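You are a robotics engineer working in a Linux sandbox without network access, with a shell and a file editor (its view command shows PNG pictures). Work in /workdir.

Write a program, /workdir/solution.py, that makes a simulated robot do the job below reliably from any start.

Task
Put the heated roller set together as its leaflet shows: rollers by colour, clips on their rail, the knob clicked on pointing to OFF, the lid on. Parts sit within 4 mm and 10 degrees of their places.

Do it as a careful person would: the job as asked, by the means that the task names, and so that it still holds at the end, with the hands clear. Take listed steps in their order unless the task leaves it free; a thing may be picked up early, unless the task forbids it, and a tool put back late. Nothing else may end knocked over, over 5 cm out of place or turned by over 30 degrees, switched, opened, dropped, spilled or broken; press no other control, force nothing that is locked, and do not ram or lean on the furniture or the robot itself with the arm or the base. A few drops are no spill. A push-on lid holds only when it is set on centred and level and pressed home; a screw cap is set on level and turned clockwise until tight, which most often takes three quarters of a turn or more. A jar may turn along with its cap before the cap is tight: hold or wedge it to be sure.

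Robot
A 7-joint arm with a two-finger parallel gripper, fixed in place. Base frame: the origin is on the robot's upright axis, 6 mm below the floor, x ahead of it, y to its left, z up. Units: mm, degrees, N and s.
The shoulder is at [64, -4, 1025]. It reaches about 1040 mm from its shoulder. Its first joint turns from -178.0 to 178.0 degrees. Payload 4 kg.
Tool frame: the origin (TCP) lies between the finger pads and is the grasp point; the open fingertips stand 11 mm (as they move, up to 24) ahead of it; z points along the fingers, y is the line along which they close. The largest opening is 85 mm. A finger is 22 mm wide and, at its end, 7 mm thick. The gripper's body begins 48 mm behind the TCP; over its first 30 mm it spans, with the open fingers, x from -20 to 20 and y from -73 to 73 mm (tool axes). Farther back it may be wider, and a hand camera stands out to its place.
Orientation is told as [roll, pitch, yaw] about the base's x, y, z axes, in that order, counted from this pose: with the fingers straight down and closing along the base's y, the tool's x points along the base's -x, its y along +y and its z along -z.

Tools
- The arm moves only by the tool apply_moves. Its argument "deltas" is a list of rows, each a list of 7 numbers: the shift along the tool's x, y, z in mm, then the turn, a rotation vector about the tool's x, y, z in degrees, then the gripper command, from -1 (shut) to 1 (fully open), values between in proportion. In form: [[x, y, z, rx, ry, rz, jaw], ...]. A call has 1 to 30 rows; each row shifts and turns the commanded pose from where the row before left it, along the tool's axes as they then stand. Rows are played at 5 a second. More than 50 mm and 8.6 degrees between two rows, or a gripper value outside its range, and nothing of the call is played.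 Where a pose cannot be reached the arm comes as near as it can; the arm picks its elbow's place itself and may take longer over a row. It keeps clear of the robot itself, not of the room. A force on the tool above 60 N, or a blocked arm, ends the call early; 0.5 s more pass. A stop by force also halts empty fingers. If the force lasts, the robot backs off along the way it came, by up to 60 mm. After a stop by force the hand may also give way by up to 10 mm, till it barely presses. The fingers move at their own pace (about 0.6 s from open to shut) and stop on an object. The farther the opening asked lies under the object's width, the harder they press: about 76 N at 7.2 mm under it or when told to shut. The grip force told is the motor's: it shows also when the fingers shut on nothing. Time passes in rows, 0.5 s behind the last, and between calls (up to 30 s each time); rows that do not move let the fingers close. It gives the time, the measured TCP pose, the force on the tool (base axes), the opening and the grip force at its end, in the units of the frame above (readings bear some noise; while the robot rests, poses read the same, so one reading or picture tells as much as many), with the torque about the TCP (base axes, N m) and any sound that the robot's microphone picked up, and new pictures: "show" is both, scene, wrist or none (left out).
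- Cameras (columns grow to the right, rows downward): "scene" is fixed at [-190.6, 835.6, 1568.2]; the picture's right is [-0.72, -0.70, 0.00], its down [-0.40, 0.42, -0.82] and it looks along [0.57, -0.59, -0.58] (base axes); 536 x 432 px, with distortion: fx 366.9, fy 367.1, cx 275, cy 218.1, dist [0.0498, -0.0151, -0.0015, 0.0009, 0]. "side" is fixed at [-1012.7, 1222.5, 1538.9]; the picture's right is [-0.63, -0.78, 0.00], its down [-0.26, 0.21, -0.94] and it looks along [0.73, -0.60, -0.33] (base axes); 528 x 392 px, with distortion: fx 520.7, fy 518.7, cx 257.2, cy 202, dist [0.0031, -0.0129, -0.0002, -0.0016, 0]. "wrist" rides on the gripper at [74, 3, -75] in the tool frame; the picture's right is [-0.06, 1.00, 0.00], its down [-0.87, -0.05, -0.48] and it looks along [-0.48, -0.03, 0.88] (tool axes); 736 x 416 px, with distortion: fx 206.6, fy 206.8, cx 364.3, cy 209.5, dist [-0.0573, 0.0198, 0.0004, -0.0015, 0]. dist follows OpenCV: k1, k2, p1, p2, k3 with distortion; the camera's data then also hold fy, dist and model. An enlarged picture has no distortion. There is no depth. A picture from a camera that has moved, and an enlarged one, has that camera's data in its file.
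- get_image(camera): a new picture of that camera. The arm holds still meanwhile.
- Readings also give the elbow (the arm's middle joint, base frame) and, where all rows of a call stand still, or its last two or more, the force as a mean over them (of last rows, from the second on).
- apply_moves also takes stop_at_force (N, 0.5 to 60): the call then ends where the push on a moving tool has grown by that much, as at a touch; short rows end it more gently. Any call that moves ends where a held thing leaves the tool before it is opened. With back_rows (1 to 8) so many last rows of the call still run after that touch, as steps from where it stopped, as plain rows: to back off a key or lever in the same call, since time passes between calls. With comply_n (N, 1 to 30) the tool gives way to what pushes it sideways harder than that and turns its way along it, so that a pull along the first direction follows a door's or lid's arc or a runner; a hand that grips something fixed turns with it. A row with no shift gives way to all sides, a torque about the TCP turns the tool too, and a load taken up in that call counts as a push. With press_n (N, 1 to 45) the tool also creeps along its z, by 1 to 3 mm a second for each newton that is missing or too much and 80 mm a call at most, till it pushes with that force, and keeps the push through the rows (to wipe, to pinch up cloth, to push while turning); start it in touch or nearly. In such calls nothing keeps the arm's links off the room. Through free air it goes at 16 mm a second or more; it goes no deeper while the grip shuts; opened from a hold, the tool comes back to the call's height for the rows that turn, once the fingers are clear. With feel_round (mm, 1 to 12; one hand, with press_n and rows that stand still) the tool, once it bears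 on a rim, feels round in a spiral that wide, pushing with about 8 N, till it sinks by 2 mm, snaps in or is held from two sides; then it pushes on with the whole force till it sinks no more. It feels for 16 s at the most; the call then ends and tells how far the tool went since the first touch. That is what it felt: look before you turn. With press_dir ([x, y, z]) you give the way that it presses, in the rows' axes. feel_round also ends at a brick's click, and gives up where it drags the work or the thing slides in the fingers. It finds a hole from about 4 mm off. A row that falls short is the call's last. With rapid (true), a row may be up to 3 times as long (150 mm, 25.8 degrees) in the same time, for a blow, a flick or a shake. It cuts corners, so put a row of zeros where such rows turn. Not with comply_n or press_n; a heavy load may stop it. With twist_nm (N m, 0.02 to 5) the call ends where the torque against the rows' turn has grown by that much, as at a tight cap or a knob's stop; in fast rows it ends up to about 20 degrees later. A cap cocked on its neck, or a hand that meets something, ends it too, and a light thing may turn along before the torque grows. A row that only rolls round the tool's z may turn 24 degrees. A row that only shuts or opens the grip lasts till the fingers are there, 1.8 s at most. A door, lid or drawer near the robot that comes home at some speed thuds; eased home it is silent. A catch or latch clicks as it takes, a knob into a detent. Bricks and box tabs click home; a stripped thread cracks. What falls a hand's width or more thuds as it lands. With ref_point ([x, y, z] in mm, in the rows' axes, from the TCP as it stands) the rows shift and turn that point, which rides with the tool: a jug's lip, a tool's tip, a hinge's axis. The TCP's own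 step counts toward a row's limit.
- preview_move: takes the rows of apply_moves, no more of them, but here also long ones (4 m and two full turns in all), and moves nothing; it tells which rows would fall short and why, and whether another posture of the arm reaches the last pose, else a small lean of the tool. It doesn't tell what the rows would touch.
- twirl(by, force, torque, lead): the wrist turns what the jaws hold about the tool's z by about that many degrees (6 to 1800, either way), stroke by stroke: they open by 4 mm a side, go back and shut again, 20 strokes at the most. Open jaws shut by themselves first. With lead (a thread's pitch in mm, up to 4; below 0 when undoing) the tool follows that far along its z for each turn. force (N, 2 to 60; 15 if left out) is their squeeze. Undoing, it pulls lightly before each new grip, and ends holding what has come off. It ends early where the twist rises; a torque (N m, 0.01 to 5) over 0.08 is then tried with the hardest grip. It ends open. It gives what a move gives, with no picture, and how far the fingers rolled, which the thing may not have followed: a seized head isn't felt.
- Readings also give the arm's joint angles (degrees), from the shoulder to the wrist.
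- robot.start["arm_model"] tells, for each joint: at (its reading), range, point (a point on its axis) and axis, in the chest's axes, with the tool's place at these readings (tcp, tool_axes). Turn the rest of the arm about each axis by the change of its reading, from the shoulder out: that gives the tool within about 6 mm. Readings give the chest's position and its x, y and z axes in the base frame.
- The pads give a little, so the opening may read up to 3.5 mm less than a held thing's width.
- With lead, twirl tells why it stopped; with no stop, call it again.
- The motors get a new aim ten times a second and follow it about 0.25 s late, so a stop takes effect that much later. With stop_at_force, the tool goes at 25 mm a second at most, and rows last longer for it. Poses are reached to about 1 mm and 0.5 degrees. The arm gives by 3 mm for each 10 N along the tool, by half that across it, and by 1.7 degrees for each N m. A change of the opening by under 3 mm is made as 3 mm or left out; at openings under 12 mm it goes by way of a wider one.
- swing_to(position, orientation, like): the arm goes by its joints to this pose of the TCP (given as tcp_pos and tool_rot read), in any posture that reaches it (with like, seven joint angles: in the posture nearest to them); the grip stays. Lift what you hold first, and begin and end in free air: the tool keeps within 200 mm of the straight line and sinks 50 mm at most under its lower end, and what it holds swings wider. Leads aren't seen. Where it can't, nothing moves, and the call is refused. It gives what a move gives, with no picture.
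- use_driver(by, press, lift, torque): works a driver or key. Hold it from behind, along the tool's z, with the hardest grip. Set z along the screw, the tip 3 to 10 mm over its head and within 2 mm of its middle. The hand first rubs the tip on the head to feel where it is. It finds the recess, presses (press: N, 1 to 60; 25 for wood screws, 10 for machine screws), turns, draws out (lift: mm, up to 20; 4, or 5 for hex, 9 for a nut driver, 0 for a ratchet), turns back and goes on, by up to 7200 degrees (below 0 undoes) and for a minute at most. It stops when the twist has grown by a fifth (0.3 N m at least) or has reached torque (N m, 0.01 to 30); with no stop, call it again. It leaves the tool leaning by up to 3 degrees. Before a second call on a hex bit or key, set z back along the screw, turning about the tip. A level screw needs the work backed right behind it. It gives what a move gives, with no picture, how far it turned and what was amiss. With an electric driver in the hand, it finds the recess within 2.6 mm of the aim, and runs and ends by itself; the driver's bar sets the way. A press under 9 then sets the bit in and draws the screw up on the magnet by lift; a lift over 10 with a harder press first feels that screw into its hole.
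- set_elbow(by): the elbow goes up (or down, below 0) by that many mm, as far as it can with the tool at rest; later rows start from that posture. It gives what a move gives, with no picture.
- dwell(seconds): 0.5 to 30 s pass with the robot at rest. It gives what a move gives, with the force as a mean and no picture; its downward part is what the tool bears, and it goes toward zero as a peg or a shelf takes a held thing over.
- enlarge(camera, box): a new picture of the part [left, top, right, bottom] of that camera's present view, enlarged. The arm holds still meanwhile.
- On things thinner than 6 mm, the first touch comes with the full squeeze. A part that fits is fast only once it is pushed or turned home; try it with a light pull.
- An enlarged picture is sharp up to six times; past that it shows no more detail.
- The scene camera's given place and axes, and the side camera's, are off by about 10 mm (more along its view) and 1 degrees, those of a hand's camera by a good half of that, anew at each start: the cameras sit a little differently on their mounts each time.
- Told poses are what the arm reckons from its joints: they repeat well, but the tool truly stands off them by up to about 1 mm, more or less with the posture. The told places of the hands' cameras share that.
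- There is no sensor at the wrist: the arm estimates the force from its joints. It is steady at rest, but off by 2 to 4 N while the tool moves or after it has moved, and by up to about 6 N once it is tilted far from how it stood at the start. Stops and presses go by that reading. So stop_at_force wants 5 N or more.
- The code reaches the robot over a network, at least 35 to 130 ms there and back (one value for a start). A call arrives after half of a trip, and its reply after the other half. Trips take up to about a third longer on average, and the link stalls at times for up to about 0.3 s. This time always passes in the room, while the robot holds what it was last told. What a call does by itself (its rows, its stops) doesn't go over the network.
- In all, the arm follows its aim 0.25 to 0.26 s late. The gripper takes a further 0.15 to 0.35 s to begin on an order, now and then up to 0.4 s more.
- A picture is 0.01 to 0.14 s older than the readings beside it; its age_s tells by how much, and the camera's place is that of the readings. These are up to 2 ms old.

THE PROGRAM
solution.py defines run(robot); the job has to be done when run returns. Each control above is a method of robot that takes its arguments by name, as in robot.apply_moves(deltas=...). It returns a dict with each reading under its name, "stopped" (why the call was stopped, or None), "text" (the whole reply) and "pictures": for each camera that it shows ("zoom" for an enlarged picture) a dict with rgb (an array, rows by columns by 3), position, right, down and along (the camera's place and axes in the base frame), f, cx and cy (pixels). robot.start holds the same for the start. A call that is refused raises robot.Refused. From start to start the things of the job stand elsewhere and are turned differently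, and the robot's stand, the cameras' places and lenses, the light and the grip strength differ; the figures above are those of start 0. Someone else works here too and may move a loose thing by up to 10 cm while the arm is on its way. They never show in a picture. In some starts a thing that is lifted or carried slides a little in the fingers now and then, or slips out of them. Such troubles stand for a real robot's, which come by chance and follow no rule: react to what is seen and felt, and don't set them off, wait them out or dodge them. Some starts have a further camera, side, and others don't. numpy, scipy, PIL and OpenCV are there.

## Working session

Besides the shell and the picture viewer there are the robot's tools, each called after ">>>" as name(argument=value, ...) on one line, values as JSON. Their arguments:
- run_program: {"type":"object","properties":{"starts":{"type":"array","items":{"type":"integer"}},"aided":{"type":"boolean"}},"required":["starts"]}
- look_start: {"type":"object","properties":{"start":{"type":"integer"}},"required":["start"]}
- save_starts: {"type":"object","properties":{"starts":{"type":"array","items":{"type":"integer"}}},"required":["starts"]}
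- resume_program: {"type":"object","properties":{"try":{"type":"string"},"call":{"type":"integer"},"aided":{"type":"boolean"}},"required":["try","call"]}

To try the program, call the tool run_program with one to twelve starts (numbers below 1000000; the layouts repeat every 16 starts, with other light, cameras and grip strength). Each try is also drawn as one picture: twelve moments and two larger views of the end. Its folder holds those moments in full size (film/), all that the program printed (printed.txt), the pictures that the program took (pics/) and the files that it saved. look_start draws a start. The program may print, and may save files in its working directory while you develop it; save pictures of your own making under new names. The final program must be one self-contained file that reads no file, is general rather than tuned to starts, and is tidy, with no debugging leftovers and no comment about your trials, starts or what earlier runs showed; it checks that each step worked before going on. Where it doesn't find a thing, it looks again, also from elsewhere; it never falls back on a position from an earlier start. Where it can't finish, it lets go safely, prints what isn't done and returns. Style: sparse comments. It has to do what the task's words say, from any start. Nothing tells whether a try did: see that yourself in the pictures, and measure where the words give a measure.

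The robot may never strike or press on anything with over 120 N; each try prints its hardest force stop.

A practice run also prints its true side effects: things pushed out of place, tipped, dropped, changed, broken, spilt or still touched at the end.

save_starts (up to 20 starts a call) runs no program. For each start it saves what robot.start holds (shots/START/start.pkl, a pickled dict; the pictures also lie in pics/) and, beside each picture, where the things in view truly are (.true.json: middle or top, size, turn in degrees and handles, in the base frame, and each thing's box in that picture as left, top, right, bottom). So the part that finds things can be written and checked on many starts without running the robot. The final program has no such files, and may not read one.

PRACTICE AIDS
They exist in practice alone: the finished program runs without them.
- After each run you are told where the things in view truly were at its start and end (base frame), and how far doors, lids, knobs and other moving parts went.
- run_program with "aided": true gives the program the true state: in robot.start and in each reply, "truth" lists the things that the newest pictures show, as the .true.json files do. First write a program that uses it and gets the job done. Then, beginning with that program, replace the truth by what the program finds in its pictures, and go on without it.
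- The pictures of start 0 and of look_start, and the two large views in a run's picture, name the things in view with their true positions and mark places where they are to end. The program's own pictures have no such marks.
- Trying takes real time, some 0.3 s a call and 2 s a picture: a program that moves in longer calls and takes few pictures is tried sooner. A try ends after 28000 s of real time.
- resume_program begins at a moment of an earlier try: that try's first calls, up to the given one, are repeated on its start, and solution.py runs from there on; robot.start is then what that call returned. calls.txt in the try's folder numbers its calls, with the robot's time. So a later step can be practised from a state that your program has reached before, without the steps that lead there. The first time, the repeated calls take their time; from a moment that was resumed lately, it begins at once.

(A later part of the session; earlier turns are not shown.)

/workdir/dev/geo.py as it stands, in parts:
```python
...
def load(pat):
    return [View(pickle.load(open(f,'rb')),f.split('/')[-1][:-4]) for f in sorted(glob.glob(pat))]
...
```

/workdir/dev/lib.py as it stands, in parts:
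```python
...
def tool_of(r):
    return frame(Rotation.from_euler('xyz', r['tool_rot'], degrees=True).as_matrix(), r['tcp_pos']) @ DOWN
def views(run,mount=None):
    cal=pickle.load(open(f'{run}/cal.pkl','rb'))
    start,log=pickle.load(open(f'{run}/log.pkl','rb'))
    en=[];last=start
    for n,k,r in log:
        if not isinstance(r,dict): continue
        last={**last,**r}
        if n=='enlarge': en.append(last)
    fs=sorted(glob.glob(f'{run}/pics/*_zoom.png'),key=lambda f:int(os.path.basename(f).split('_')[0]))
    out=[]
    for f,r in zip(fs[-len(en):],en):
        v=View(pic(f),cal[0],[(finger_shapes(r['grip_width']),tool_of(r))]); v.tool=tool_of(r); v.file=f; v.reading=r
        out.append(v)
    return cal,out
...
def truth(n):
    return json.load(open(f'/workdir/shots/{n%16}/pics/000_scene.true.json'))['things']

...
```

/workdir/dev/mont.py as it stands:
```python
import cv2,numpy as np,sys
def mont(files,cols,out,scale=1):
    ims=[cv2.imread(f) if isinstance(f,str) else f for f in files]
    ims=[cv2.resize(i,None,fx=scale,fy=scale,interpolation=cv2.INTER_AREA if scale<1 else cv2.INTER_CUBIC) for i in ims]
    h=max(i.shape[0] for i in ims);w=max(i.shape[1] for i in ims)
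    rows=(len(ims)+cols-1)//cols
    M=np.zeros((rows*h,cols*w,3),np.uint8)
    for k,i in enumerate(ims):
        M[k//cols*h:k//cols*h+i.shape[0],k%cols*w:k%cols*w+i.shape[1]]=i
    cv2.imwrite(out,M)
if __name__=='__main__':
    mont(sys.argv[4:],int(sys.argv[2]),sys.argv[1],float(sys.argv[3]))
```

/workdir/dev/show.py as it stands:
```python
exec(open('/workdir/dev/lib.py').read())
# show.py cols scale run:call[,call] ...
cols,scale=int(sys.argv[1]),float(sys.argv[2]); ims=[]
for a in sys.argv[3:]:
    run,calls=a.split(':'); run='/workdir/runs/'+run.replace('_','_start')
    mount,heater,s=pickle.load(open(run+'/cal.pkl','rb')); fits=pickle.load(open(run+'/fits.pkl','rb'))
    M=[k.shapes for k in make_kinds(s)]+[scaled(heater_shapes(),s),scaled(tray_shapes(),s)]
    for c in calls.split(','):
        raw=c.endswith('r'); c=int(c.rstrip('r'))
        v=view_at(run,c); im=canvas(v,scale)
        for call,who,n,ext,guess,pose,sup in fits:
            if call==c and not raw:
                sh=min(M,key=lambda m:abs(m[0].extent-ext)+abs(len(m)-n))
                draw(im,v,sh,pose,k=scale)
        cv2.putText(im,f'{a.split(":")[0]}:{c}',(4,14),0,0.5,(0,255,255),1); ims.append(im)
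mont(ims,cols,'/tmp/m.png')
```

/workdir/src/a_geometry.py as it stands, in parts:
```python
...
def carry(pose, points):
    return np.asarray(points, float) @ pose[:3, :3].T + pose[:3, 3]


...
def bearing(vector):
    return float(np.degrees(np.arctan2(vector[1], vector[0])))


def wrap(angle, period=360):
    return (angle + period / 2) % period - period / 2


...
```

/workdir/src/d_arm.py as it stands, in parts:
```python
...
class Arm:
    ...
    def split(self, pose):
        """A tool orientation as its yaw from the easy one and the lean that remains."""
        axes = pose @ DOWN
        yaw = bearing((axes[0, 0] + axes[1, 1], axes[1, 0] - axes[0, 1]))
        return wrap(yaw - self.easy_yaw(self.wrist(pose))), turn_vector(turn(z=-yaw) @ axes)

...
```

```bash
cd /workdir && cat > dev/inhand.py <<'E'
exec(open('/workdir/dev/lib.py').read())
import re
for run in sys.argv[1:]:
    run='/workdir/runs/'+run.replace('_','_start')
    start,log=pickle.load(open(run+'/log.pkl','rb'))
    log=[l for l in log if isinstance(l[2],dict)]
    st=[];last=start
    for n,k,r in log:
        last={**last,**{a:b for a,b in r.items() if b is not None and not(a=='truth' and not b)}}; st.append(last)
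    print('==',run)
    for line in open(run+'/notes.txt'):
        c=int(re.match(r'\[(\d+)\]',line).group(1))
        if 'gripped' in line and 'TROUBLE' not in line:
            T0=tool_of(st[c-1]); tr=st[c-1]['truth']
            t=min(tr,key=lambda t:norm(np.array(t['centre'])-carry(T0,(0,0,35))))
            p0=carry(inv(T0),t['centre']) if norm(np.array(t['centre'])-carry(T0,(0,0,35)))<22 else None
            y0=t['yaw']-bearing(T0[:,1]); name=t['name']
        if 'in hand' in line and p0 is not None:
            T=tool_of(st[c-1]); tr=st[c-1]['truth']
            t=min(tr,key=lambda t:norm(np.array(t['centre'])-carry(T,p0)))
            print(c,name[:6],(carry(inv(T),t['centre'])-p0).round(1),'tilt',t['tilt'],'dyaw',round(wrap(t['yaw']-bearing(T[:,1])-y0,180),1),'|',line.split('in hand')[1].split('foot')[0])
E
python3 dev/inhand.py 008_1 008_2 008_3 008_4 008_5 008_6
```

```text
== /workdir/runs/008_start1
25 large  [ 1.   0.2 -0.3] tilt 0 dyaw 0.2 |  <-0.1 0.7 0.0 | 0.1 0.1 -0.3> 0.84 
40 large  [-0.3  0.  -0.4] tilt 1 dyaw -0.2 |  <-0.4 0.6 -0.0 | 0.1 0.3 1.2> 0.72 
54 large  [ 0.3  0.4 -0.4] tilt 0 dyaw -0.9 |  <0.2 1.0 0.0 | -0.0 0.3 0.1> 0.74 
68 large  [-0.3  0.3 -0.4] tilt 0 dyaw 0.0 |  <-0.3 0.6 0.0 | -0.0 0.3 0.3> 0.93 
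82 medium [ 0.1  0.1 -0.1] tilt 0 dyaw -0.2 |  <-1.5 0.7 1.4 | 0.1 1.4 -1.3> 0.86 
96 medium [-0.4  0.2 -0.1] tilt 0 dyaw -0.5 |  <-0.1 0.6 -0.0 | 0.1 0.3 -0.3> 0.90 
110 medium [ 0.3  0.2 -0.3] tilt 1 dyaw -0.3 |  <-2.6 0.9 2.5 | 0.1 1.7 -1.1> 0.69 
124 medium [-0.   0.1 -0.9] tilt 1 dyaw 0.1 |  <-1.1 0.7 1.2 | 0.1 0.6 0.4> 0.81 
138 small  [ 0.3  0.2 -0.5] tilt 0 dyaw 0.4 |  <-2.4 0.6 2.7 | 0.1 1.7 -1.2> 0.83 
152 small  [ 0.9 -1.  -0.6] tilt 1 dyaw 0.4 |  <-2.9 0.3 3.3 | 0.1 1.8 -1.4> 0.82 
166 small  [ 1.1  0.1 -0.1] tilt 1 dyaw -0.3 |  <-2.9 0.5 3.7 | 0.1 1.7 -1.4> 0.76 
180 small  [-0.5 -0.4 -0.5] tilt 1 dyaw -0.4 |  <-2.8 0.6 3.4 | 0.1 1.8 -1.3> 0.84 
194 roller [-0.3  0.   0.1] tilt 0 dyaw -0.4 |  <-0.3 -0.1 0.0 | 0.0 -0.5 -0.9> 0.43 
208 roller [ 0.5  0.2 -0.5] tilt 1 dyaw -0.0 |  <-0.5 0.2 -0.0 | 0.0 -0.6 -0.5> 0.41 
236 roller [-0.  -0.1  1.7] tilt 0 dyaw 0.3 |  <0.6 -0.2 0.0 | 0.0 -0.6 -0.1> 0.48 
== /workdir/runs/008_start2
25 large  [0.  0.2 0.6] tilt 0 dyaw -0.2 |  <-1.2 0.4 1.1 | 0.0 0.6 -0.6> 0.90 
39 large  [ 0.1 -0.6  0.9] tilt 0 dyaw 0.2 |  <-1.0 0.2 1.1 | -0.1 0.4 0.2> 0.81 
53 large  [-0.6  0.5  0.6] tilt 1 dyaw 0.8 |  <-0.2 0.1 0.0 | 0.1 0.0 -0.7> 0.81 
67 large  [-0.3 -0.4  0.8] tilt 0 dyaw -0.6 |  <-0.6 -0.1 0.0 | 0.1 0.4 0.7> 0.74 
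81 medium [-0.7 -1.   0.1] tilt 0 dyaw 0.0 |  <-1.1 0.3 1.4 | -0.0 0.4 0.1> 0.91 
95 medium [-0.1  0.7  0.2] tilt 1 dyaw -0.9 |  <-2.2 -0.2 1.6 | 0.1 1.2 -1.1> 0.81 
109 medium [0.8 0.2 0.4] tilt 0 dyaw 0.8 |  <-1.3 0.0 1.4 | 0.0 1.1 -0.2> 0.81 
123 medium [ 0.2 -0.2  0.2] tilt 0 dyaw -0.5 |  <-0.8 0.1 1.3 | 0.0 0.5 0.2> 0.84 
137 small  [-0.6  0.8  0.5] tilt 0 dyaw 0.0 |  <-1.3 0.1 1.5 | -0.1 0.6 -0.3> 0.82 
151 small  [ 0.3  0.3 -0.1] tilt 0 dyaw 0.0 |  <0.4 0.5 0.0 | -0.0 -0.2 0.3> 0.80 
165 small  [-0.6 -0.4 -0.1] tilt 0 dyaw -0.4 |  <-1.5 -0.0 1.2 | 0.0 0.6 -0.4> 0.84 
179 small  [-0.3 -0.7  0.5] tilt 0 dyaw 0.3 |  <-1.2 0.1 1.9 | -0.1 0.8 -0.2> 0.84 
193 roller [ 0.4 -0.4  0.7] tilt 0 dyaw -0.5 |  <0.1 -0.9 0.0 | -0.0 -0.4 0.6> 0.52 
255 roller [-0.   0.4 -0. ] tilt 1 dyaw -0.1 |  <-0.1 -0.8 0.0 | -0.0 0.5 -0.7> 0.50 
269 roller [-0.1  0.1 -0.5] tilt 1 dyaw -0.1 |  <-0.1 0.5 0.0 | -0.0 -0.5 -0.1> 0.41 
== /workdir/runs/008_start3
25 large  [-0.2  0.7 -0.2] tilt 0 dyaw 0.6 |  <-0.5 0.6 1.5 | 0.0 0.6 0.0> 0.89 
39 large  [ 1.3 -0.3  1.8] tilt 0 dyaw 0.2 |  <-0.2 0.6 2.1 | 0.1 1.0 2.0> 0.83 
53 large  [ 1.5 -0.  -0. ] tilt 1 dyaw 0.5 |  <-2.0 0.2 2.3 | 0.0 2.9 -0.3> 0.65 
68 large  [ 1.4 -0.4 -0.7] tilt 0 dyaw 0.1 |  <0.0 0.5 0.0 | 0.2 0.1 -0.4> 0.88 
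82 medium [1.2 0.9 0.2] tilt 1 dyaw -0.4 |  <-1.8 0.4 2.3 | 0.0 1.5 -1.0> 0.84 
96 medium [-0.   0.7 -0.3] tilt 1 dyaw 0.1 |  <-2.3 0.4 2.5 | 0.1 1.7 -1.2> 0.68 
110 medium [-0.3  0.6 -0.2] tilt 1 dyaw 0.3 |  <-2.1 0.5 2.0 | 0.1 0.9 -1.8> 0.83 
124 medium [-0.2  1.2  0.1] tilt 1 dyaw 0.2 |  <-1.9 0.4 2.0 | 0.1 1.1 -2.1> 0.78 
138 small  [ 0.3 -0.3 -0.8] tilt 1 dyaw -0.2 |  <-0.6 0.3 -0.0 | 0.0 -0.3 0.0> 0.56 
152 small  [-1.7 -1.  -0.4] tilt 0 dyaw 0.4 |  <-0.7 0.5 0.0 | 0.0 -0.1 -0.3> 0.76 
166 small  [-0.2 -0.4 -0.5] tilt 1 dyaw 0.2 |  <-3.0 0.0 2.6 | 0.0 1.7 -1.0> 0.75 
180 small  [-0.2  0.5 -0.7] tilt 0 dyaw -0.4 |  <-2.4 0.7 2.6 | -0.1 1.2 0.9> 0.84 
254 roller [-0.2 -0.1  0.2] tilt 2 dyaw 0.1 |  <-0.3 -0.7 -0.0 | 0.0 -0.2 -1.0> 0.49 
268 roller [0.4 0.3 0.3] tilt 1 dyaw 0.4 |  <0.1 -0.2 0.0 | 0.0 -0.6 -1.0> 0.48 
296 roller [-0.5  0.3  0.8] tilt 1 dyaw -0.2 |  <2.2 0.6 -2.5 | -0.1 -14.4 -0.5> 0.57 
300 roller [-1.   0.1  0.3] tilt 14 dyaw 0.3 |  <10.9 -0.7 10.3 | -0.1 -12.0 -0.7> 0.50 
304 roller [-0.2  0.2  0.5] tilt 26 dyaw 0.0 |  <-3.6 0.3 3.9 | 0.0 -5.5 0.3> 0.57 
308 roller [-0.6 -0.1 -0.2] tilt 32 dyaw -0.2 |  <-0.6 0.2 -0.0 | -0.0 0.3 0.2> 0.46 
324 roller [-0.1  0.3  0.4] tilt 0 dyaw -0.6 |  <0.1 -0.1 -0.0 | -0.0 -0.4 0.2> 0.50 
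== /workdir/runs/008_start4
25 large  [-0.9 -0.4  0.1] tilt 0 dyaw 0.3 |  <-0.8 0.3 -0.0 | 0.1 0.1 0.4> 0.71 
39 large  [ 0.2 -1.1  0.2] tilt 1 dyaw 0.3 |  <0.0 0.6 0.9 | 0.1 -0.4 -0.2> 0.77 
58 large  [ 0.4  0.8 -0.5] tilt 0 dyaw -0.0 |  <0.1 0.4 -0.0 | 0.0 0.3 0.5> 0.85 
72 large  [ 0.1 -0.4  0.3] tilt 0 dyaw 0.1 |  <1.1 0.5 0.4 | 0.0 2.0 0.1> 0.80 
86 medium [-0.7 -0.9  0.3] tilt 0 dyaw -0.2 |  <-1.1 0.4 1.4 | -0.0 0.3 -0.3> 0.73 
100 medium [ 0.3  0.2 -0.3] tilt 0 dyaw 0.1 |  <-0.9 0.4 1.8 | -0.0 0.5 -0.2> 0.81 
114 medium [-0.1  0.3  0.2] tilt 1 dyaw -0.3 |  <-1.6 0.6 1.3 | 0.1 0.6 1.5> 0.68 
128 medium [0.  0.4 0. ] tilt 1 dyaw -0.2 |  <0.1 0.6 0.0 | 0.0 -0.2 2.1> 0.75 
142 small  [-0.1  0.5 -0.1] tilt 1 dyaw -0.5 |  <-0.1 0.6 0.0 | 0.1 -0.1 2.5> 0.70 
156 small  [ 0.4  0.9 -0.5] tilt 0 dyaw 0.6 |  <-0.2 0.4 -0.0 | 0.1 0.2 1.3> 0.78 
170 small  [0.4 0.3 0.4] tilt 1 dyaw 0.0 |  <0.0 0.5 0.1 | -0.1 -0.6 -1.2> 0.71 
184 small  [ 1.4  0.1 -0.1] tilt 1 dyaw 0.1 |  <-0.2 0.3 0.0 | -0.0 -0.2 -1.4> 0.65 
226 roller [-0.4  0.4  0.5] tilt 1 dyaw 0.0 |  <-0.3 -0.2 0.0 | -0.0 -0.5 0.3> 0.55 
254 roller [ 0.3 -0.   0.4] tilt 1 dyaw 0.0 |  <-1.1 0.3 1.8 | 0.0 -0.7 1.0> 0.60 
268 roller [0.4 0.5 0.3] tilt 1 dyaw 0.3 |  <-0.4 0.2 0.0 | 0.0 -0.7 -0.8> 0.42 
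== /workdir/runs/008_start5
26 large  [ 0.7  0.2 -0.1] tilt 1 dyaw -0.5 |  <-0.3 0.9 0.0 | 0.0 0.3 1.5> 0.61 
40 large  [ 0.3  0.2 -0. ] tilt 0 dyaw 0.1 |  <-0.3 1.1 0.0 | -0.0 0.4 -0.0> 0.84 
54 large  [ 0.9 -0.7  0.3] tilt 0 dyaw -0.6 |  <-0.2 1.2 -0.0 | 0.0 0.0 -1.8> 0.69 
68 large  [ 0.5  0.1 -0.3] tilt 0 dyaw 0.3 |  <-0.4 1.4 -0.0 | 0.0 0.2 0.5> 0.73 
82 medium [ 0.3 -0.3 -0.5] tilt 0 dyaw -0.4 |  <-1.4 1.2 1.7 | 0.1 0.9 -0.5> 0.89 
96 medium [-0.7  0.4 -0.3] tilt 1 dyaw 0.5 |  <-1.6 0.7 1.3 | 0.1 1.7 -1.1> 0.73 
110 medium [-0.8 -0.5 -0.3] tilt 1 dyaw 0.1 |  <-0.5 1.1 0.0 | 0.1 -0.5 5.4> 0.63 
114 medium [-1.4 -0.6 -0.6] tilt 0 dyaw -0.5 |  <0.4 -0.0 0.0 | 0.0 -0.2 -0.5> 0.64 
130 medium [1.2 0.4 0.1] tilt 2 dyaw -0.4 |  <-3.3 0.5 1.0 | 0.1 3.1 -1.8> 0.47 
134 medium [0.8 0.2 0.1] tilt 3 dyaw -0.8 |  <0.7 0.5 0.0 | 0.0 -0.5 -0.4> 0.54 
149 small  [ 0.1  0.2 -0.1] tilt 1 dyaw -0.2 |  <-4.1 0.7 3.7 | 0.2 3.1 -2.8> 0.58 
153 small  [-0.6  0.3 -0.8] tilt 5 dyaw -0.3 |  <1.1 0.2 -0.6 | 0.0 -2.4 -0.6> 0.70 
157 small  [-1.3 -0.2 -0.6] tilt 4 dyaw -0.7 |  <0.7 0.4 -0.6 | 0.0 -1.7 0.8> 0.83 
161 small  [-0.9  0.  -0.3] tilt 2 dyaw -0.3 |  <0.2 -0.5 0.0 | 0.0 -0.8 0.1> 0.81 
175 small  [ 0.1 -0.   0.3] tilt 1 dyaw -0.2 |  <-0.3 1.3 -0.0 | -0.0 0.2 0.3> 0.77 
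189 small  [-0.6  0.2 -0.3] tilt 1 dyaw -0.4 |  <-0.3 1.0 0.0 | 0.0 -0.2 5.1> 0.61 
203 small  [0.  0.6 0. ] tilt 2 dyaw -0.0 |  <-1.6 1.0 -0.0 | 0.1 0.4 5.5> 0.55 
207 small  [-0.8  0.9 -0.1] tilt 2 dyaw -0.5 |  <0.4 -0.0 0.2 | -0.0 -1.5 -2.1> 0.64 
263 roller [ 0.3 -0.7 -0.4] tilt 1 dyaw 0.6 |  <-0.2 0.0 0.0 | 0.0 -0.5 -1.1> 0.50 
277 roller [ 0.3 -0.   0.1] tilt 2 dyaw 0.7 |  <-0.1 -0.0 0.0 | 0.0 -0.4 -1.9> 0.42 
292 roller [ 0.   0.1 -0.3] tilt 3 dyaw 0.1 |  <-0.6 0.3 0.0 | 0.0 0.3 -1.0> 0.46 
== /workdir/runs/008_start6
25 large  [0.  0.7 0.2] tilt 0 dyaw -0.0 |  <-0.2 -0.3 -0.0 | 0.0 0.2 0.2> 0.79 
39 large  [ 0.  -0.6  0.1] tilt 1 dyaw -0.7 |  <-0.1 -0.3 -0.0 | -0.1 0.1 -0.9> 0.67 
53 large  [0.8 0.2 0. ] tilt 1 dyaw 0.6 |  <-0.1 -0.0 0.0 | -0.2 -0.3 -0.5> 0.78 
67 large  [-0.3 -0.1  0.7] tilt 0 dyaw 0.3 |  <-0.4 -0.3 0.9 | 0.0 0.4 0.2> 0.84 
81 medium [0.4 0.1 0.2] tilt 0 dyaw 0.2 |  <-1.5 -0.2 1.6 | -0.0 0.7 -0.2> 0.77 
95 medium [-0.1  0.  -0.1] tilt 1 dyaw -0.3 |  <-0.3 0.1 -0.0 | 0.0 0.0 0.3> 0.82 
109 medium [-0.8 -0.1  0.3] tilt 1 dyaw 0.1 |  <-2.0 -0.4 2.0 | -0.0 1.3 0.9> 0.64 
123 medium [-0.7 -0.4 -0.2] tilt 1 dyaw -0.1 |  <-0.1 -0.4 0.0 | -0.0 -0.1 -2.5> 0.73 
137 small  [ 0.6  1.  -0.1] tilt 1 dyaw -0.9 |  <0.1 0.5 0.0 | -0.1 -0.4 0.4> 0.77 
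151 small  [-0.3  0.3 -0.3] tilt 1 dyaw -0.4 |  <-0.4 -0.0 0.0 | -0.1 -0.2 -4.4> 0.73 
165 small  [ 0.5 -1.   0.4] tilt 1 dyaw -0.8 |  <0.1 -0.2 -0.0 | -0.1 0.1 -1.0> 0.81 
179 small  [0.2 0.  0.9] tilt 0 dyaw 0.1 |  <-0.7 -0.5 1.2 | -0.0 0.4 -1.0> 0.88 
207 roller [ 0.2  0.2 -0.9] tilt 0 dyaw -0.5 |  <-1.0 -0.7 -0.0 | 0.0 0.2 -0.3> 0.55 
211 roller [ 0.5  0.5 -0.7] tilt 0 dyaw -0.5 |  <-0.2 -0.5 -0.0 | 0.0 -0.1 0.2> 0.56 
215 roller [ 0.2  0.5 -0.3] tilt 0 dyaw -0.5 |  <6.3 0.1 -6.3 | -0.0 -5.4 -0.0> 0.64 
219 roller [-0.1  0.3 -0.4] tilt 5 dyaw 0.1 |  <0.5 0.3 0.0 | 0.0 -0.0 0.3> 0.62 
236 roller [ 0.4  0.4 -0.2] tilt 0 dyaw -0.4 |  <-0.4 -0.6 0.0 | -0.0 -0.5 0.0> 0.57 
250 roller [-0.3 -0.1  0.2] tilt 1 dyaw -0.0 |  <-0.9 -1.2 1.9 | -0.1 -13.9 -0.7> 0.65 
268 roller [ 0.8 -0.1 -0.1] tilt 1 dyaw 0.2 |  <0.6 -0.4 0.0 | -0.0 -0.8 -1.0> 0.59 
```

```bash
cd /workdir && cat > dev/moved.py <<'E'
exec(open('/workdir/dev/lib.py').read())
# lists things that changed place between two readings while not near the tool
for run in sys.argv[1:]:
    run='/workdir/runs/'+run.replace('_','_start')
    start,log=pickle.load(open(run+'/log.pkl','rb'))
    log=[l for l in log if isinstance(l[2],dict)]
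    known=[(t['name'],np.array(t['centre'])) for t in start['truth']]; last=start
    print('==',run,len(known))
    for i,(n,k,r) in enumerate(log):
        last={**last,**{a:b for a,b in r.items() if b is not None}}
        for t in r.get('truth') or []:
            c=np.array(t['centre'])
            d=min([norm(c-p) for nm,p in known if nm==t['name']],default=999)
            if d>3.5:
                known.append((t['name'],c))
                if norm(c-carry(tool_of(last),(0,0,45)))>55 or t['tilt']>3: print(i+1,t['name'],c,'yaw',t['yaw'],'tilt',t['tilt'],'nearest known',round(d),'tool',last['tcp_pos'])
E
python3 dev/moved.py 007_0 008_1 008_2 008_3 008_4 008_5 008_6; grep -E '^\[(4[4-9]|5[0-5])\]' runs/008_start4/notes.txt | cut -c1-170; grep -h hover runs/008_start{1,3,5}/notes.txt | cut -c1-90
```

```text
== /workdir/runs/007_start0 16
364 roller heater [495. 485. 680.] yaw -47.0 tilt 0 nearest known 15 tool [457.5, 379.5, 726.7]
364 large hair roller [496. 584. 705.] yaw 133.0 tilt 0 nearest known 10 tool [457.5, 379.5, 726.7]
364 large hair roller [594. 478. 705.] yaw -47.0 tilt 0 nearest known 19 tool [457.5, 379.5, 726.7]
364 large hair roller [528. 548. 705.] yaw -46.0 tilt 0 nearest known 13 tool [457.5, 379.5, 726.7]
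364 large hair roller [561. 513. 705.] yaw 133.0 tilt 0 nearest known 16 tool [457.5, 379.5, 726.7]
364 medium hair roller [528. 483. 705.] yaw -48.0 tilt 0 nearest known 13 tool [457.5, 379.5, 726.7]
364 medium hair roller [561. 448. 705.] yaw 133.0 tilt 0 nearest known 18 tool [457.5, 379.5, 726.7]
364 medium hair roller [496. 518. 705.] yaw 132.0 tilt 0 nearest known 10 tool [457.5, 379.5, 726.7]
364 medium hair roller [463. 554. 705.] yaw 133.0 tilt 0 nearest known 7 tool [457.5, 379.5, 726.7]
364 small hair roller [533. 423. 705.] yaw -47.0 tilt 0 nearest known 17 tool [457.5, 379.5, 726.7]
364 small hair roller [468. 492. 705.] yaw 133.0 tilt 0 nearest known 10 tool [457.5, 379.5, 726.7]
364 small hair roller [500. 458. 705.] yaw 134.0 tilt 0 nearest known 14 tool [457.5, 379.5, 726.7]
364 small hair roller [436. 528. 705.] yaw -47.0 tilt 0 nearest known 7 tool [457.5, 379.5, 726.7]
364 roller clip [431. 488. 698.] yaw 132.0 tilt 0 nearest known 10 tool [457.5, 379.5, 726.7]
364 roller clip [451. 466. 698.] yaw 133.0 tilt 0 nearest known 11 tool [457.5, 379.5, 726.7]
364 roller clip [470. 445. 698.] yaw 132.0 tilt 0 nearest known 13 tool [457.5, 379.5, 726.7]
== /workdir/runs/008_start1 16
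== /workdir/runs/008_start2 16
== /workdir/runs/008_start3 16
297 roller clip [327. 398. 766.] yaw 138.0 tilt 14 nearest known 42 tool [320.9, 391.9, 799.8]
298 roller clip [327. 398. 760.] yaw 138.0 tilt 14 nearest known 6 tool [321.0, 392.3, 794.0]
299 roller clip [327. 397. 805.] yaw 138.0 tilt 14 nearest known 4 tool [321.6, 391.6, 838.8]
301 roller clip [320. 389. 771.] yaw 137.0 tilt 26 nearest known 12 tool [309.6, 378.2, 802.3]
302 roller clip [321. 390. 753.] yaw 138.0 tilt 27 nearest known 12 tool [310.2, 379.1, 783.6]
303 roller clip [320. 389. 812.] yaw 137.0 tilt 26 nearest known 9 tool [309.5, 377.8, 843.2]
305 roller clip [322. 391. 777.] yaw 137.0 tilt 32 nearest known 7 tool [309.4, 378.0, 806.0]
306 roller clip [322. 392. 760.] yaw 137.0 tilt 32 nearest known 7 tool [309.5, 378.5, 788.8]
307 roller clip [321. 391. 818.] yaw 137.0 tilt 32 nearest known 6 tool [309.0, 378.0, 847.2]
== /workdir/runs/008_start4 16
47 large hair roller [603. 291. 757.] yaw 16.0 tilt 0 nearest known 45 tool [642.2, 280.4, 822.6]
== /workdir/runs/008_start5 16
131 medium hair roller [447. 433. 813.] yaw 154.0 tilt 4 nearest known 15 tool [448.4, 433.5, 846.5]
151 small hair roller [288. 459. 784.] yaw -27.0 tilt 5 nearest known 31 tool [289.4, 459.4, 818.4]
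152 small hair roller [290. 459. 833.] yaw -27.0 tilt 5 nearest known 5 tool [290.9, 459.8, 867.1]
== /workdir/runs/008_start6 16
216 roller clip [205. 542. 827.] yaw 144.0 tilt 5 nearest known 6 tool [202.6, 538.7, 862.8]
217 roller clip [205. 542. 805.] yaw 144.0 tilt 5 nearest known 17 tool [202.9, 538.6, 840.5]
218 roller clip [204. 541. 871.] yaw 144.0 tilt 5 nearest known 6 tool [201.5, 538.0, 906.9]
251 roller clip [236. 526. 834.] yaw 143.0 tilt 14 nearest known 34 tool [230.6, 518.6, 871.7]
252 roller clip [238. 529. 808.] yaw 143.0 tilt 14 nearest known 26 tool [232.8, 521.0, 845.4]
[44] CHECK purple roller <-1.0 1.2 0.1 | 0.6 0.3 0.1> 0.93
[46] found purple roller 0.91 0.89
[46] found pink roller 0.89 0.88 0.86 0.76
[46] found teal roller 0.93 0.92 0.91 0.90
[46] tray <-1.1 -0.6 0.0 | -0.0 -0.0 0.2> 0.73
[46]   option (210, 44, 16) 0 4.46 4.74 3.65
[46]   option (120, 33, 16) 180 1.68 5.00 1.03
[46]   option (225, 33, 16) 0 5.00 5.00 5.02
[46]   option (135, 22, 16) 180 5.00 4.84 5.48
[48] hover <0.1 -0.4 0.2 | 0.0 0.0 1.0> 0.06 z -42.29
[48] TROUBLE the purple roller was no longer where it had been seen <642.2 280.4 822.6 | 163.8 -48.2 31.8> 43.60
[51] found purple roller 0.91 0.84
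[51] found pink roller 0.89 0.85 0.85 0.84
[51] found teal roller 0.93 0.92 0.91 0.87
[51] tray <-1.0 -0.7 -0.0 | -0.0 -0.0 0.2> 0.74
[51]   option (210, 44, 16) 0 4.44 4.74 3.64
[51]   option (120, 33, 16) 180 1.77 5.00 1.14
[51]   option (225, 33, 16) 0 5.00 5.00 5.02
[51]   option (90, 11, 16) 180 4.23 3.11 3.92
[53] hover <0.3 -0.1 0.4 | 0.0 -0.0 0.0> 1.00 z -42.06
[55] gripped <-0.4 0.1 0.3 | 0.1 -0.0 -0.2> -0.63 19.20 [-3.8, 52.2, -32.4, 99.1, 3.4, 10.5, 46.1]
[20] hover <0.5 -0.3 0.1 | 0.0 -0.0 1.0> 0.88 z -42.29
[34] hover <1.1 0.8 -0.4 | -0.0 -0.0 -1.1> 0.93 z -42.85
[49] hover <-0.2 -0.8 -0.4 | 0.0 -0.0 1.3> 0.90 z -43.17
[63] hover <0.3 0.5 -0.3 | 0.0 -0.0 0.0> 0.80 z -42.77
[77] hover <0.7 0.8 -0.4 | -0.0 0.0 -1.2> 0.92 z -42.82
[91] hover <0.6 1.1 -0.1 | -0.0 0.0 -0.1> 0.91 z -42.41
[105] hover <0.2 0.2 -0.3 | -0.0 0.0 -0.9> 0.84 z -42.59
[119] hover <-0.5 -0.1 0.1 | -0.0 -0.0 -1.2> 0.89 z -42.24
[133] hover <0.3 -0.8 -0.4 | 0.0 -0.0 -2.0> 0.89 z -42.72
[147] hover <0.4 0.3 -0.1 | -0.0 0.0 -1.2> 0.85 z -42.61
[161] hover <0.1 -0.3 0.0 | 0.0 0.0 -1.5> 0.86 z -42.48
[175] hover <0.0 0.0 0.0 | 0.0 -0.0 0.4> 0.85 z -42.43
[189] hover <0.3 -0.3 0.5 | 0.0 -0.0 -1.4> 0.71 z -41.85
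[203] hover <0.1 -1.3 1.3 | -0.0 0.0 -0.4> 0.79 z -41.20
[217] hover <0.3 0.3 1.8 | 0.0 0.0 -0.2> 0.80 z -40.63
[231] hover <-0.7 -0.3 1.9 | -0.0 0.0 -0.2> 0.73 z -40.41
[245] hover <-0.3 -0.7 1.0 | -0.0 -0.0 -0.0> 0.67 z -41.23
[260] hover <-0.2 -0.6 1.0 | -0.0 -0.0 -0.6> 0.67 z -41.28
[20] hover <0.5 -0.2 0.3 | -0.0 -0.0 -0.1> 0.85 z -41.82
[34] hover <-0.5 -0.5 -0.6 | 0.0 0.0 0.2> 0.85 z -42.81
[48] hover <-0.5 -0.5 -0.3 | 0.0 0.0 0.2> 0.90 z -42.28
[63] hover <-0.8 -0.3 -0.5 | -0.0 0.0 0.2> 0.92 z -42.53
[77] hover <0.3 -0.2 0.1 | -0.0 -0.0 -0.4> 0.84 z -41.87
[91] hover <0.0 0.4 0.1 | -0.0 -0.0 0.6> 0.84 z -41.83
[105] hover <-0.3 0.2 0.4 | -0.0 -0.0 0.4> 0.84 z -41.45
[119] hover <-0.5 0.3 0.3 | -0.0 -0.0 -0.2> 0.83 z -41.96
[133] hover <0.3 0.5 -0.1 | -0.0 -0.0 -0.1> 0.84 z -42.40
[147] hover <0.7 -0.1 -0.7 | -0.0 0.0 0.2> 0.86 z -43.03
[161] hover <0.0 0.6 0.0 | -0.0 -0.0 -0.1> 0.83 z -42.36
[175] hover <0.0 0.7 0.1 | -0.0 -0.0 1.1> 0.81 z -42.15
[189] hover <0.0 -0.3 0.5 | -0.0 0.0 0.3> 0.58 z -41.66
[203] hover <0.1 -1.1 1.6 | -0.0 0.0 0.3> 0.63 z -40.68
[221] hover <-0.1 -0.2 -0.2 | 0.0 -0.0 0.3> 0.77 z -42.58
[249] hover <0.2 -0.2 0.4 | -0.0 0.0 -0.3> 0.53 z -41.84
[263] hover <-0.1 0.1 0.2 | 0.0 0.0 -0.4> 0.58 z -42.07
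[277] hover <0.2 0.3 0.1 | 0.0 -0.0 0.5> 0.80 z -42.11
[291] hover <0.0 0.1 -0.3 | 0.0 -0.0 0.1> 0.61 z -42.39
[319] hover <-0.0 -0.1 -0.1 | 0.0 -0.0 0.2> 0.64 z -42.50
[20] hover <0.8 -0.2 -0.4 | -0.0 0.0 -0.8> 0.84 z -42.94
[35] hover <-0.3 -0.2 -0.4 | 0.0 -0.0 0.5> 0.86 z -42.97
[49] hover <-0.4 0.3 -0.2 | -0.0 -0.0 -1.9> 0.83 z -42.68
[63] hover <0.5 -0.7 -0.3 | 0.0 -0.0 -2.4> 0.96 z -42.99
[77] hover <0.8 -0.5 0.0 | 0.0 0.0 1.7> 0.79 z -42.57
[91] hover <0.5 0.9 -0.6 | -0.0 0.0 0.2> 0.90 z -43.22
[105] hover <-0.4 0.9 -0.6 | 0.0 -0.0 -1.4> 0.81 z -43.09
[125] hover <0.0 1.2 -0.5 | -0.0 0.0 -1.3> 0.88 z -43.04
[144] hover <0.7 -0.6 -0.4 | 0.0 -0.0 0.2> 0.84 z -43.12
[170] hover <0.8 1.2 -0.4 | -0.0 0.0 0.0> 0.82 z -43.13
[184] hover <-0.5 -0.0 -0.2 | -0.0 -0.0 2.0> 0.85 z -42.96
[198] hover <0.1 0.6 -0.1 | -0.0 -0.0 -0.9> 0.84 z -42.82
[216] hover <-0.9 -0.2 2.0 | 0.0 -0.0 0.4> 0.75 z -40.68
[230] hover <-0.3 -1.3 1.1 | -0.0 0.0 -0.4> 0.54 z -41.49
[244] hover <0.1 -0.6 1.6 | 0.0 -0.0 0.3> 0.77 z -40.69
[258] hover <-0.4 -0.6 -0.4 | 0.0 -0.0 -0.8> 0.63 z -43.00
[272] hover <-0.2 -0.5 -0.1 | 0.0 -0.0 -1.1> 0.64 z -42.54
[286] hover <-0.9 -1.5 0.9 | -0.0 -0.0 -0.4> 0.53 z -41.29
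[301] hover <-0.3 -0.3 0.9 | 0.0 0.0 1.0> 0.66 z -41.38
[319] hover <0.1 -0.7 0.7 | -0.0 0.0 -0.0> 0.84 z -45.97
```

```bash
cd /workdir && cat > /tmp/a.py <<'E'
exec(open('/workdir/dev/lib.py').read())
for n in range(16):
    T=truth(n); h=[t for t in T if 'heater' in t['name']][0]
    print(n,[t['foot_top_z'][0] for t in T if 'hair' in t['name']][:2],[(t['foot_top_z'],round(wrap(t['yaw']-h['yaw'],180)),t['tilt']) for t in T if 'clip' in t['name']])
E
python3 /tmp/a.py; python3 dev/show.py 2 1.3 008_1:187r,217,217r,231 008_5:216,258
```

```text
0 [644.0, 644.0] [([644.0, 678.0], -14, 0), ([645.0, 679.0], -19, 0), ([644.0, 678.0], -23, 0)]
1 [682.0, 682.0] [([684.0, 720.0], -13, 0), ([682.0, 718.0], -18, 0), ([682.0, 718.0], -23, 0)]
2 [660.0, 660.0] [([660.0, 695.0], -2, 0), ([662.0, 697.0], 0, 0), ([660.0, 695.0], 4, 0)]
3 [684.0, 684.0] [([685.0, 721.0], 12, 0), ([685.0, 721.0], -13, 0), ([685.0, 721.0], -4, 0)]
4 [727.0, 727.0] [([727.0, 766.0], -4, 0), ([727.0, 766.0], -16, 0), ([727.0, 766.0], -8, 0)]
5 [694.0, 694.0] [([694.0, 730.0], -17, 0), ([694.0, 730.0], 5, 0), ([694.0, 730.0], -3, 0)]
6 [741.0, 741.0] [([741.0, 780.0], -3, 0), ([743.0, 782.0], -4, 0), ([741.0, 780.0], 8, 0)]
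7 [680.0, 680.0] [([680.0, 716.0], 13, 0), ([682.0, 718.0], 8, 0), ([682.0, 718.0], 8, 0)]
8 [718.0, 718.0] [([718.0, 756.0], 10, 0), ([718.0, 756.0], -4, 0), ([718.0, 756.0], 13, 0)]
9 [743.0, 743.0] [([743.0, 782.0], 15, 0), ([743.0, 782.0], 9, 0), ([745.0, 784.0], 4, 0)]
10 [672.0, 672.0] [([672.0, 707.0], -2, 0), ([672.0, 707.0], -8, 0), ([672.0, 707.0], 5, 0)]
11 [690.0, 690.0] [([690.0, 726.0], 5, 0), ([690.0, 726.0], 5, 0), ([690.0, 726.0], 13, 0)]
12 [654.0, 654.0] [([654.0, 689.0], -24, 0), ([654.0, 689.0], -4, 0), ([654.0, 689.0], -31, 0)]
13 [677.0, 677.0] [([677.0, 714.0], 20, 0), ([679.0, 715.0], 8, 0), ([677.0, 714.0], 0, 0)]
14 [673.0, 673.0] [([673.0, 708.0], 12, 0), ([673.0, 708.0], 8, 0), ([673.0, 708.0], 7, 0)]
15 [697.0, 697.0] [([699.0, 736.0], 2, 0), ([697.0, 735.0], 6, 0), ([697.0, 735.0], -13, 0)]
```

View /tmp/m.png

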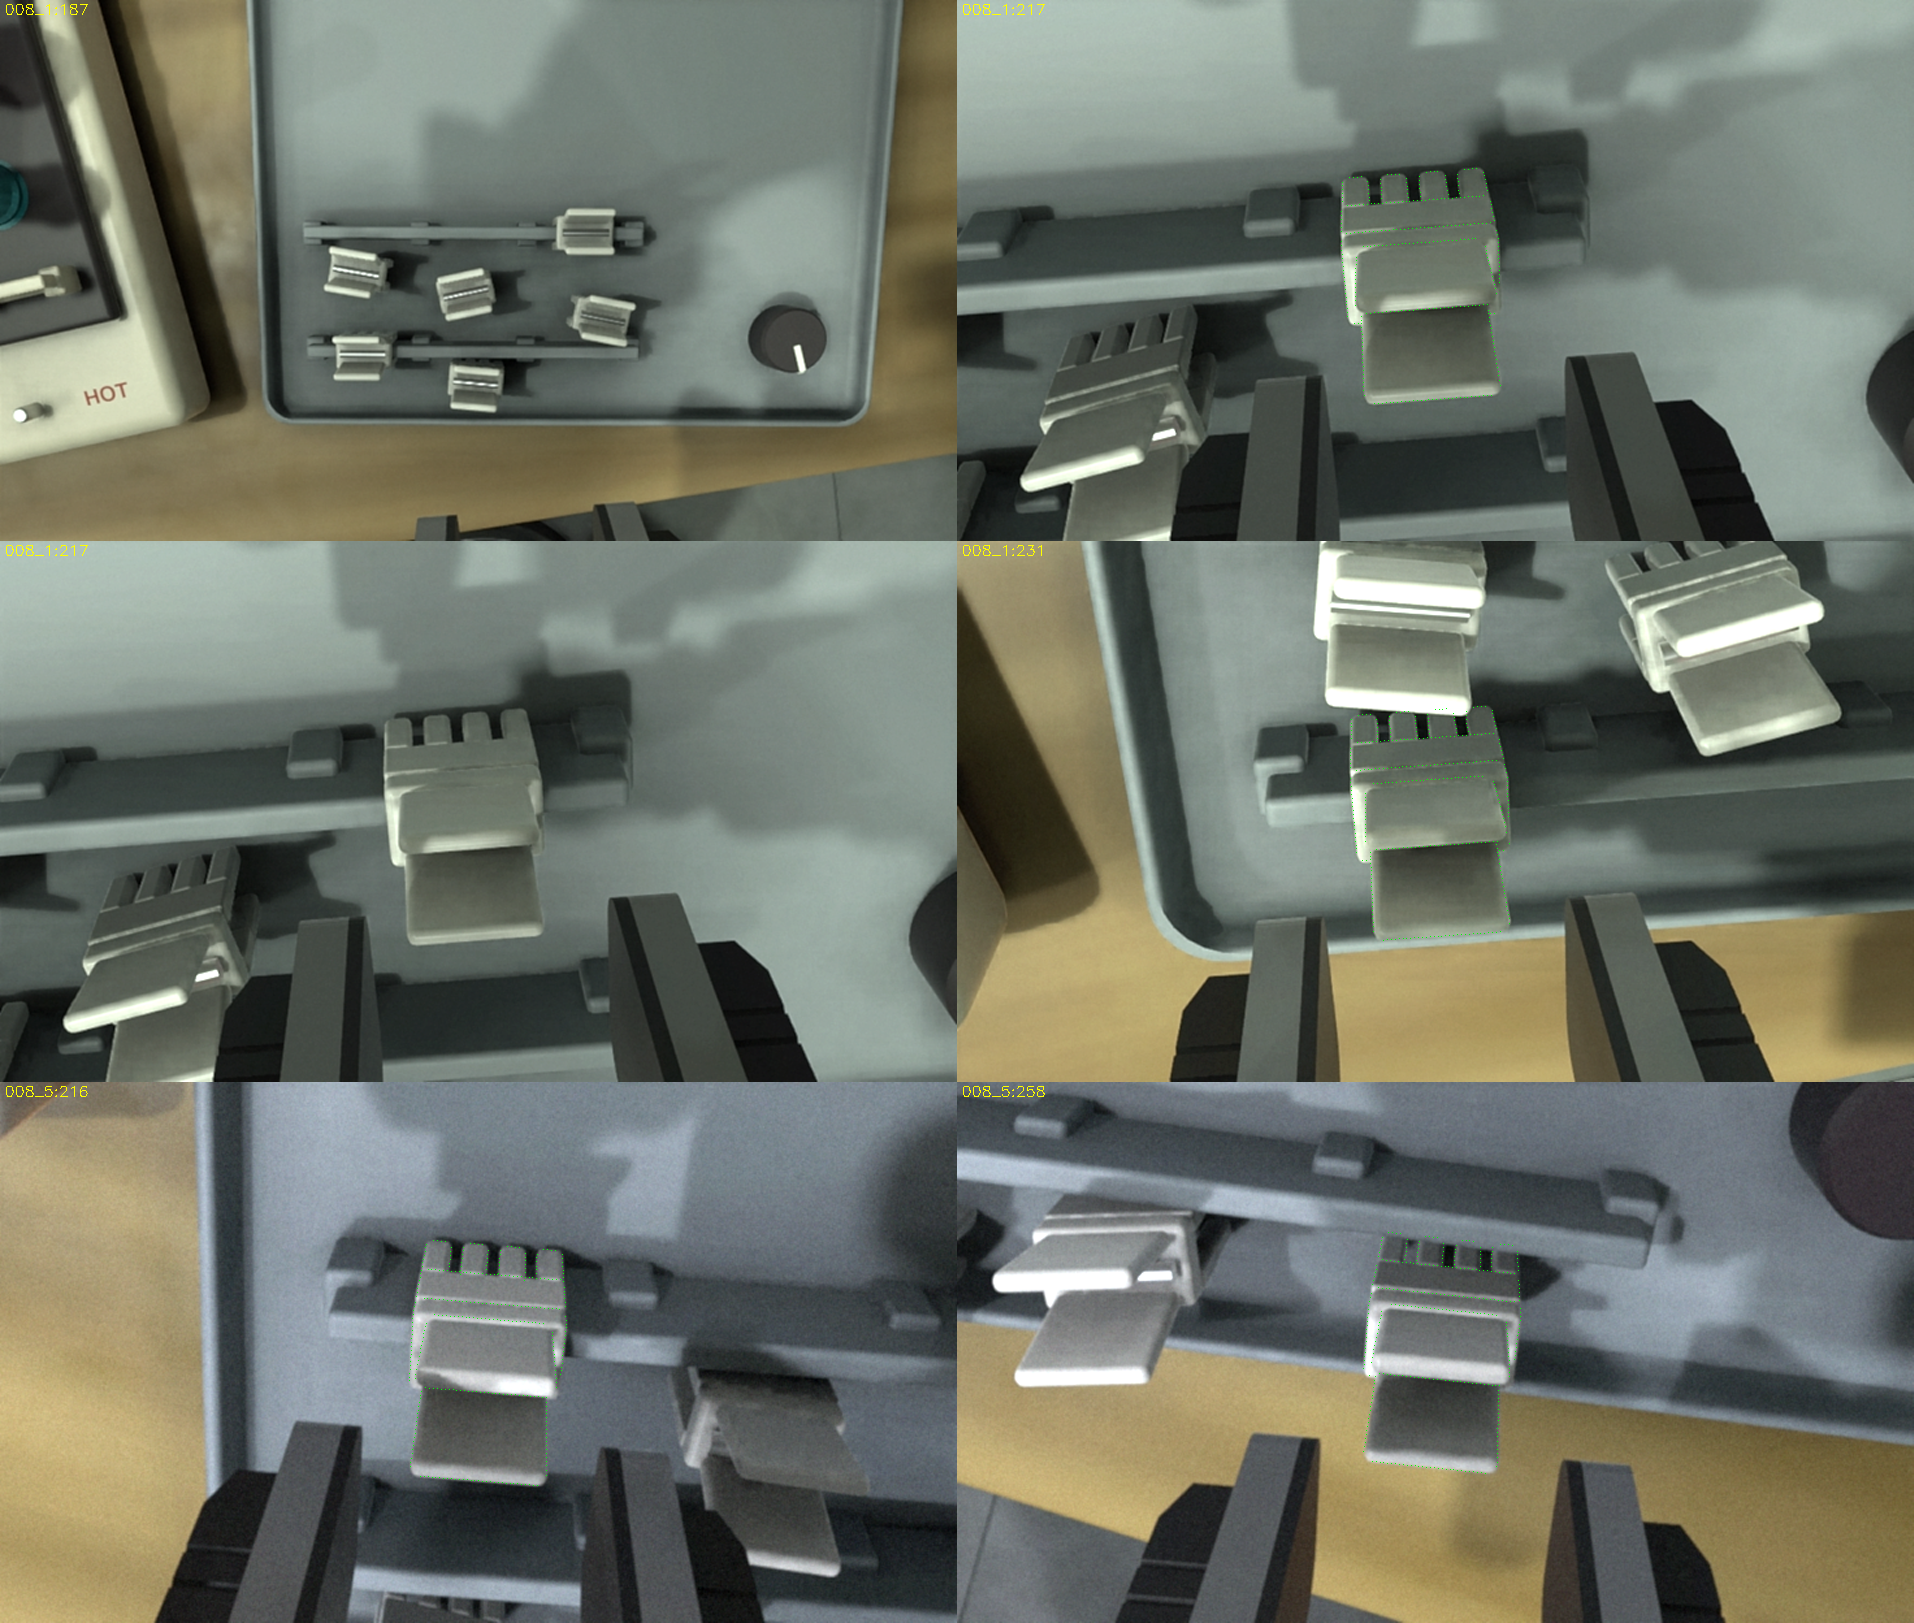

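```bash
cd /workdir && cat > /tmp/a.py <<'E'
exec(open('/workdir/dev/lib.py').read())
for s in range(1,7):
    run=f'/workdir/runs/008_start{s}'
    mount,heater,size=pickle.load(open(run+'/cal.pkl','rb')); fits=pickle.load(open(run+'/fits.pkl','rb'))
    start,log=pickle.load(open(run+'/log.pkl','rb')); log=[l for l in log if isinstance(l[2],dict)]
    out=[];hz=[]
    for call,who,n,ext,guess,pose,sup in fits:
        tr=log[call-1][2].get('truth')
        if who=='pick' and n==5:
            t=min([t for t in tr if 'hair' in t['name']],key=lambda t:norm(np.array(t['centre'][:2])-pose[:2,3]))
            out.append([*(carry(pose,(0,0,29.9*size))-t['centre']),wrap(bearing(pose[:,0])-t['yaw'],180)])
        if who=='follow_heater':
            t=[t for t in tr if 'heater' in t['name']]
            if t: t=t[0]; hz.append([*(carry(pose,(0,-27*size,0))-t['centre']),wrap(bearing(pose[:,0])-t['yaw'],180)])
    out=np.array(out);hz=np.array(hz)
    print(s,'roller mean',out.mean(0).round(2),'sd',out.std(0).round(2),'yaw',out[:,3].round(1))
    print('   heater mean',hz.mean(0).round(2),'sd',hz.std(0).round(2))
E
python3 /tmp/a.py
```

```text
1 roller mean [-0.14 -0.2   0.37 -0.14] sd [0.63 0.59 0.22 0.22] yaw [-0.3 -0.  -0.4 -0.5  0.  -0.6 -0.1  0.1 -0.  -0.1  0.2 -0.1]
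   heater mean [ 0.35 -0.69  0.11  0.23] sd [0.34 0.22 0.11 0.05]
2 roller mean [ 0.01 -0.32 -0.96 -0.12] sd [0.44 0.49 0.2  0.27] yaw [ 0.  -0.4  0.1  0.3  0.  -0.6 -0.4 -0.5  0.1 -0.2 -0.1  0.2]
   heater mean [ 0.21 -0.33 -0.77  0.04] sd [0.25 0.53 0.15 0.03]
3 roller mean [ 0.28  0.25  0.18 -0.03] sd [0.56 0.38 0.36 0.25] yaw [ 0.3  0.  -0.4  0.4 -0.1 -0.   0.2 -0.  -0.3  0.1 -0.1 -0.5]
   heater mean [ 0.69  0.13  0.59 -0.14] sd [0.26 0.17 0.17 0.03]
4 roller mean [ 3.74 -1.46  0.28 -0.17] sd [11.53  3.86  0.27  0.82] yaw [ 0.1  0.1 -2.8  0.4 -0.3  0.5  0.2 -0.4  0.4 -0.3  0.3 -0.3 -0.1]
   heater mean [ 0.05 -0.15  0.39 -0.22] sd [0.25 0.18 0.13 0.03]
5 roller mean [-0.11 -0.61 -0.85 -0.12] sd [0.88 0.42 0.17 0.33] yaw [-0.7  0.3 -0.2 -0.  -0.4  0.2 -0.2 -0.5  0.   0.3 -0.5  0.3]
   heater mean [ 0.12 -0.3  -0.77 -0.29] sd [0.56 0.48 0.12 0.17]
6 roller mean [-0.77 -0.02 -0.07 -0.1 ] sd [0.39 0.43 0.29 0.3 ] yaw [ 0.4 -0.1  0.3  0.  -0.2  0.1  0.2  0.1 -0.6 -0.3 -0.5 -0.4]
   heater mean [-0.59  0.12  0.46  0.46] sd [0.18 0.25 0.14 0.04]
```

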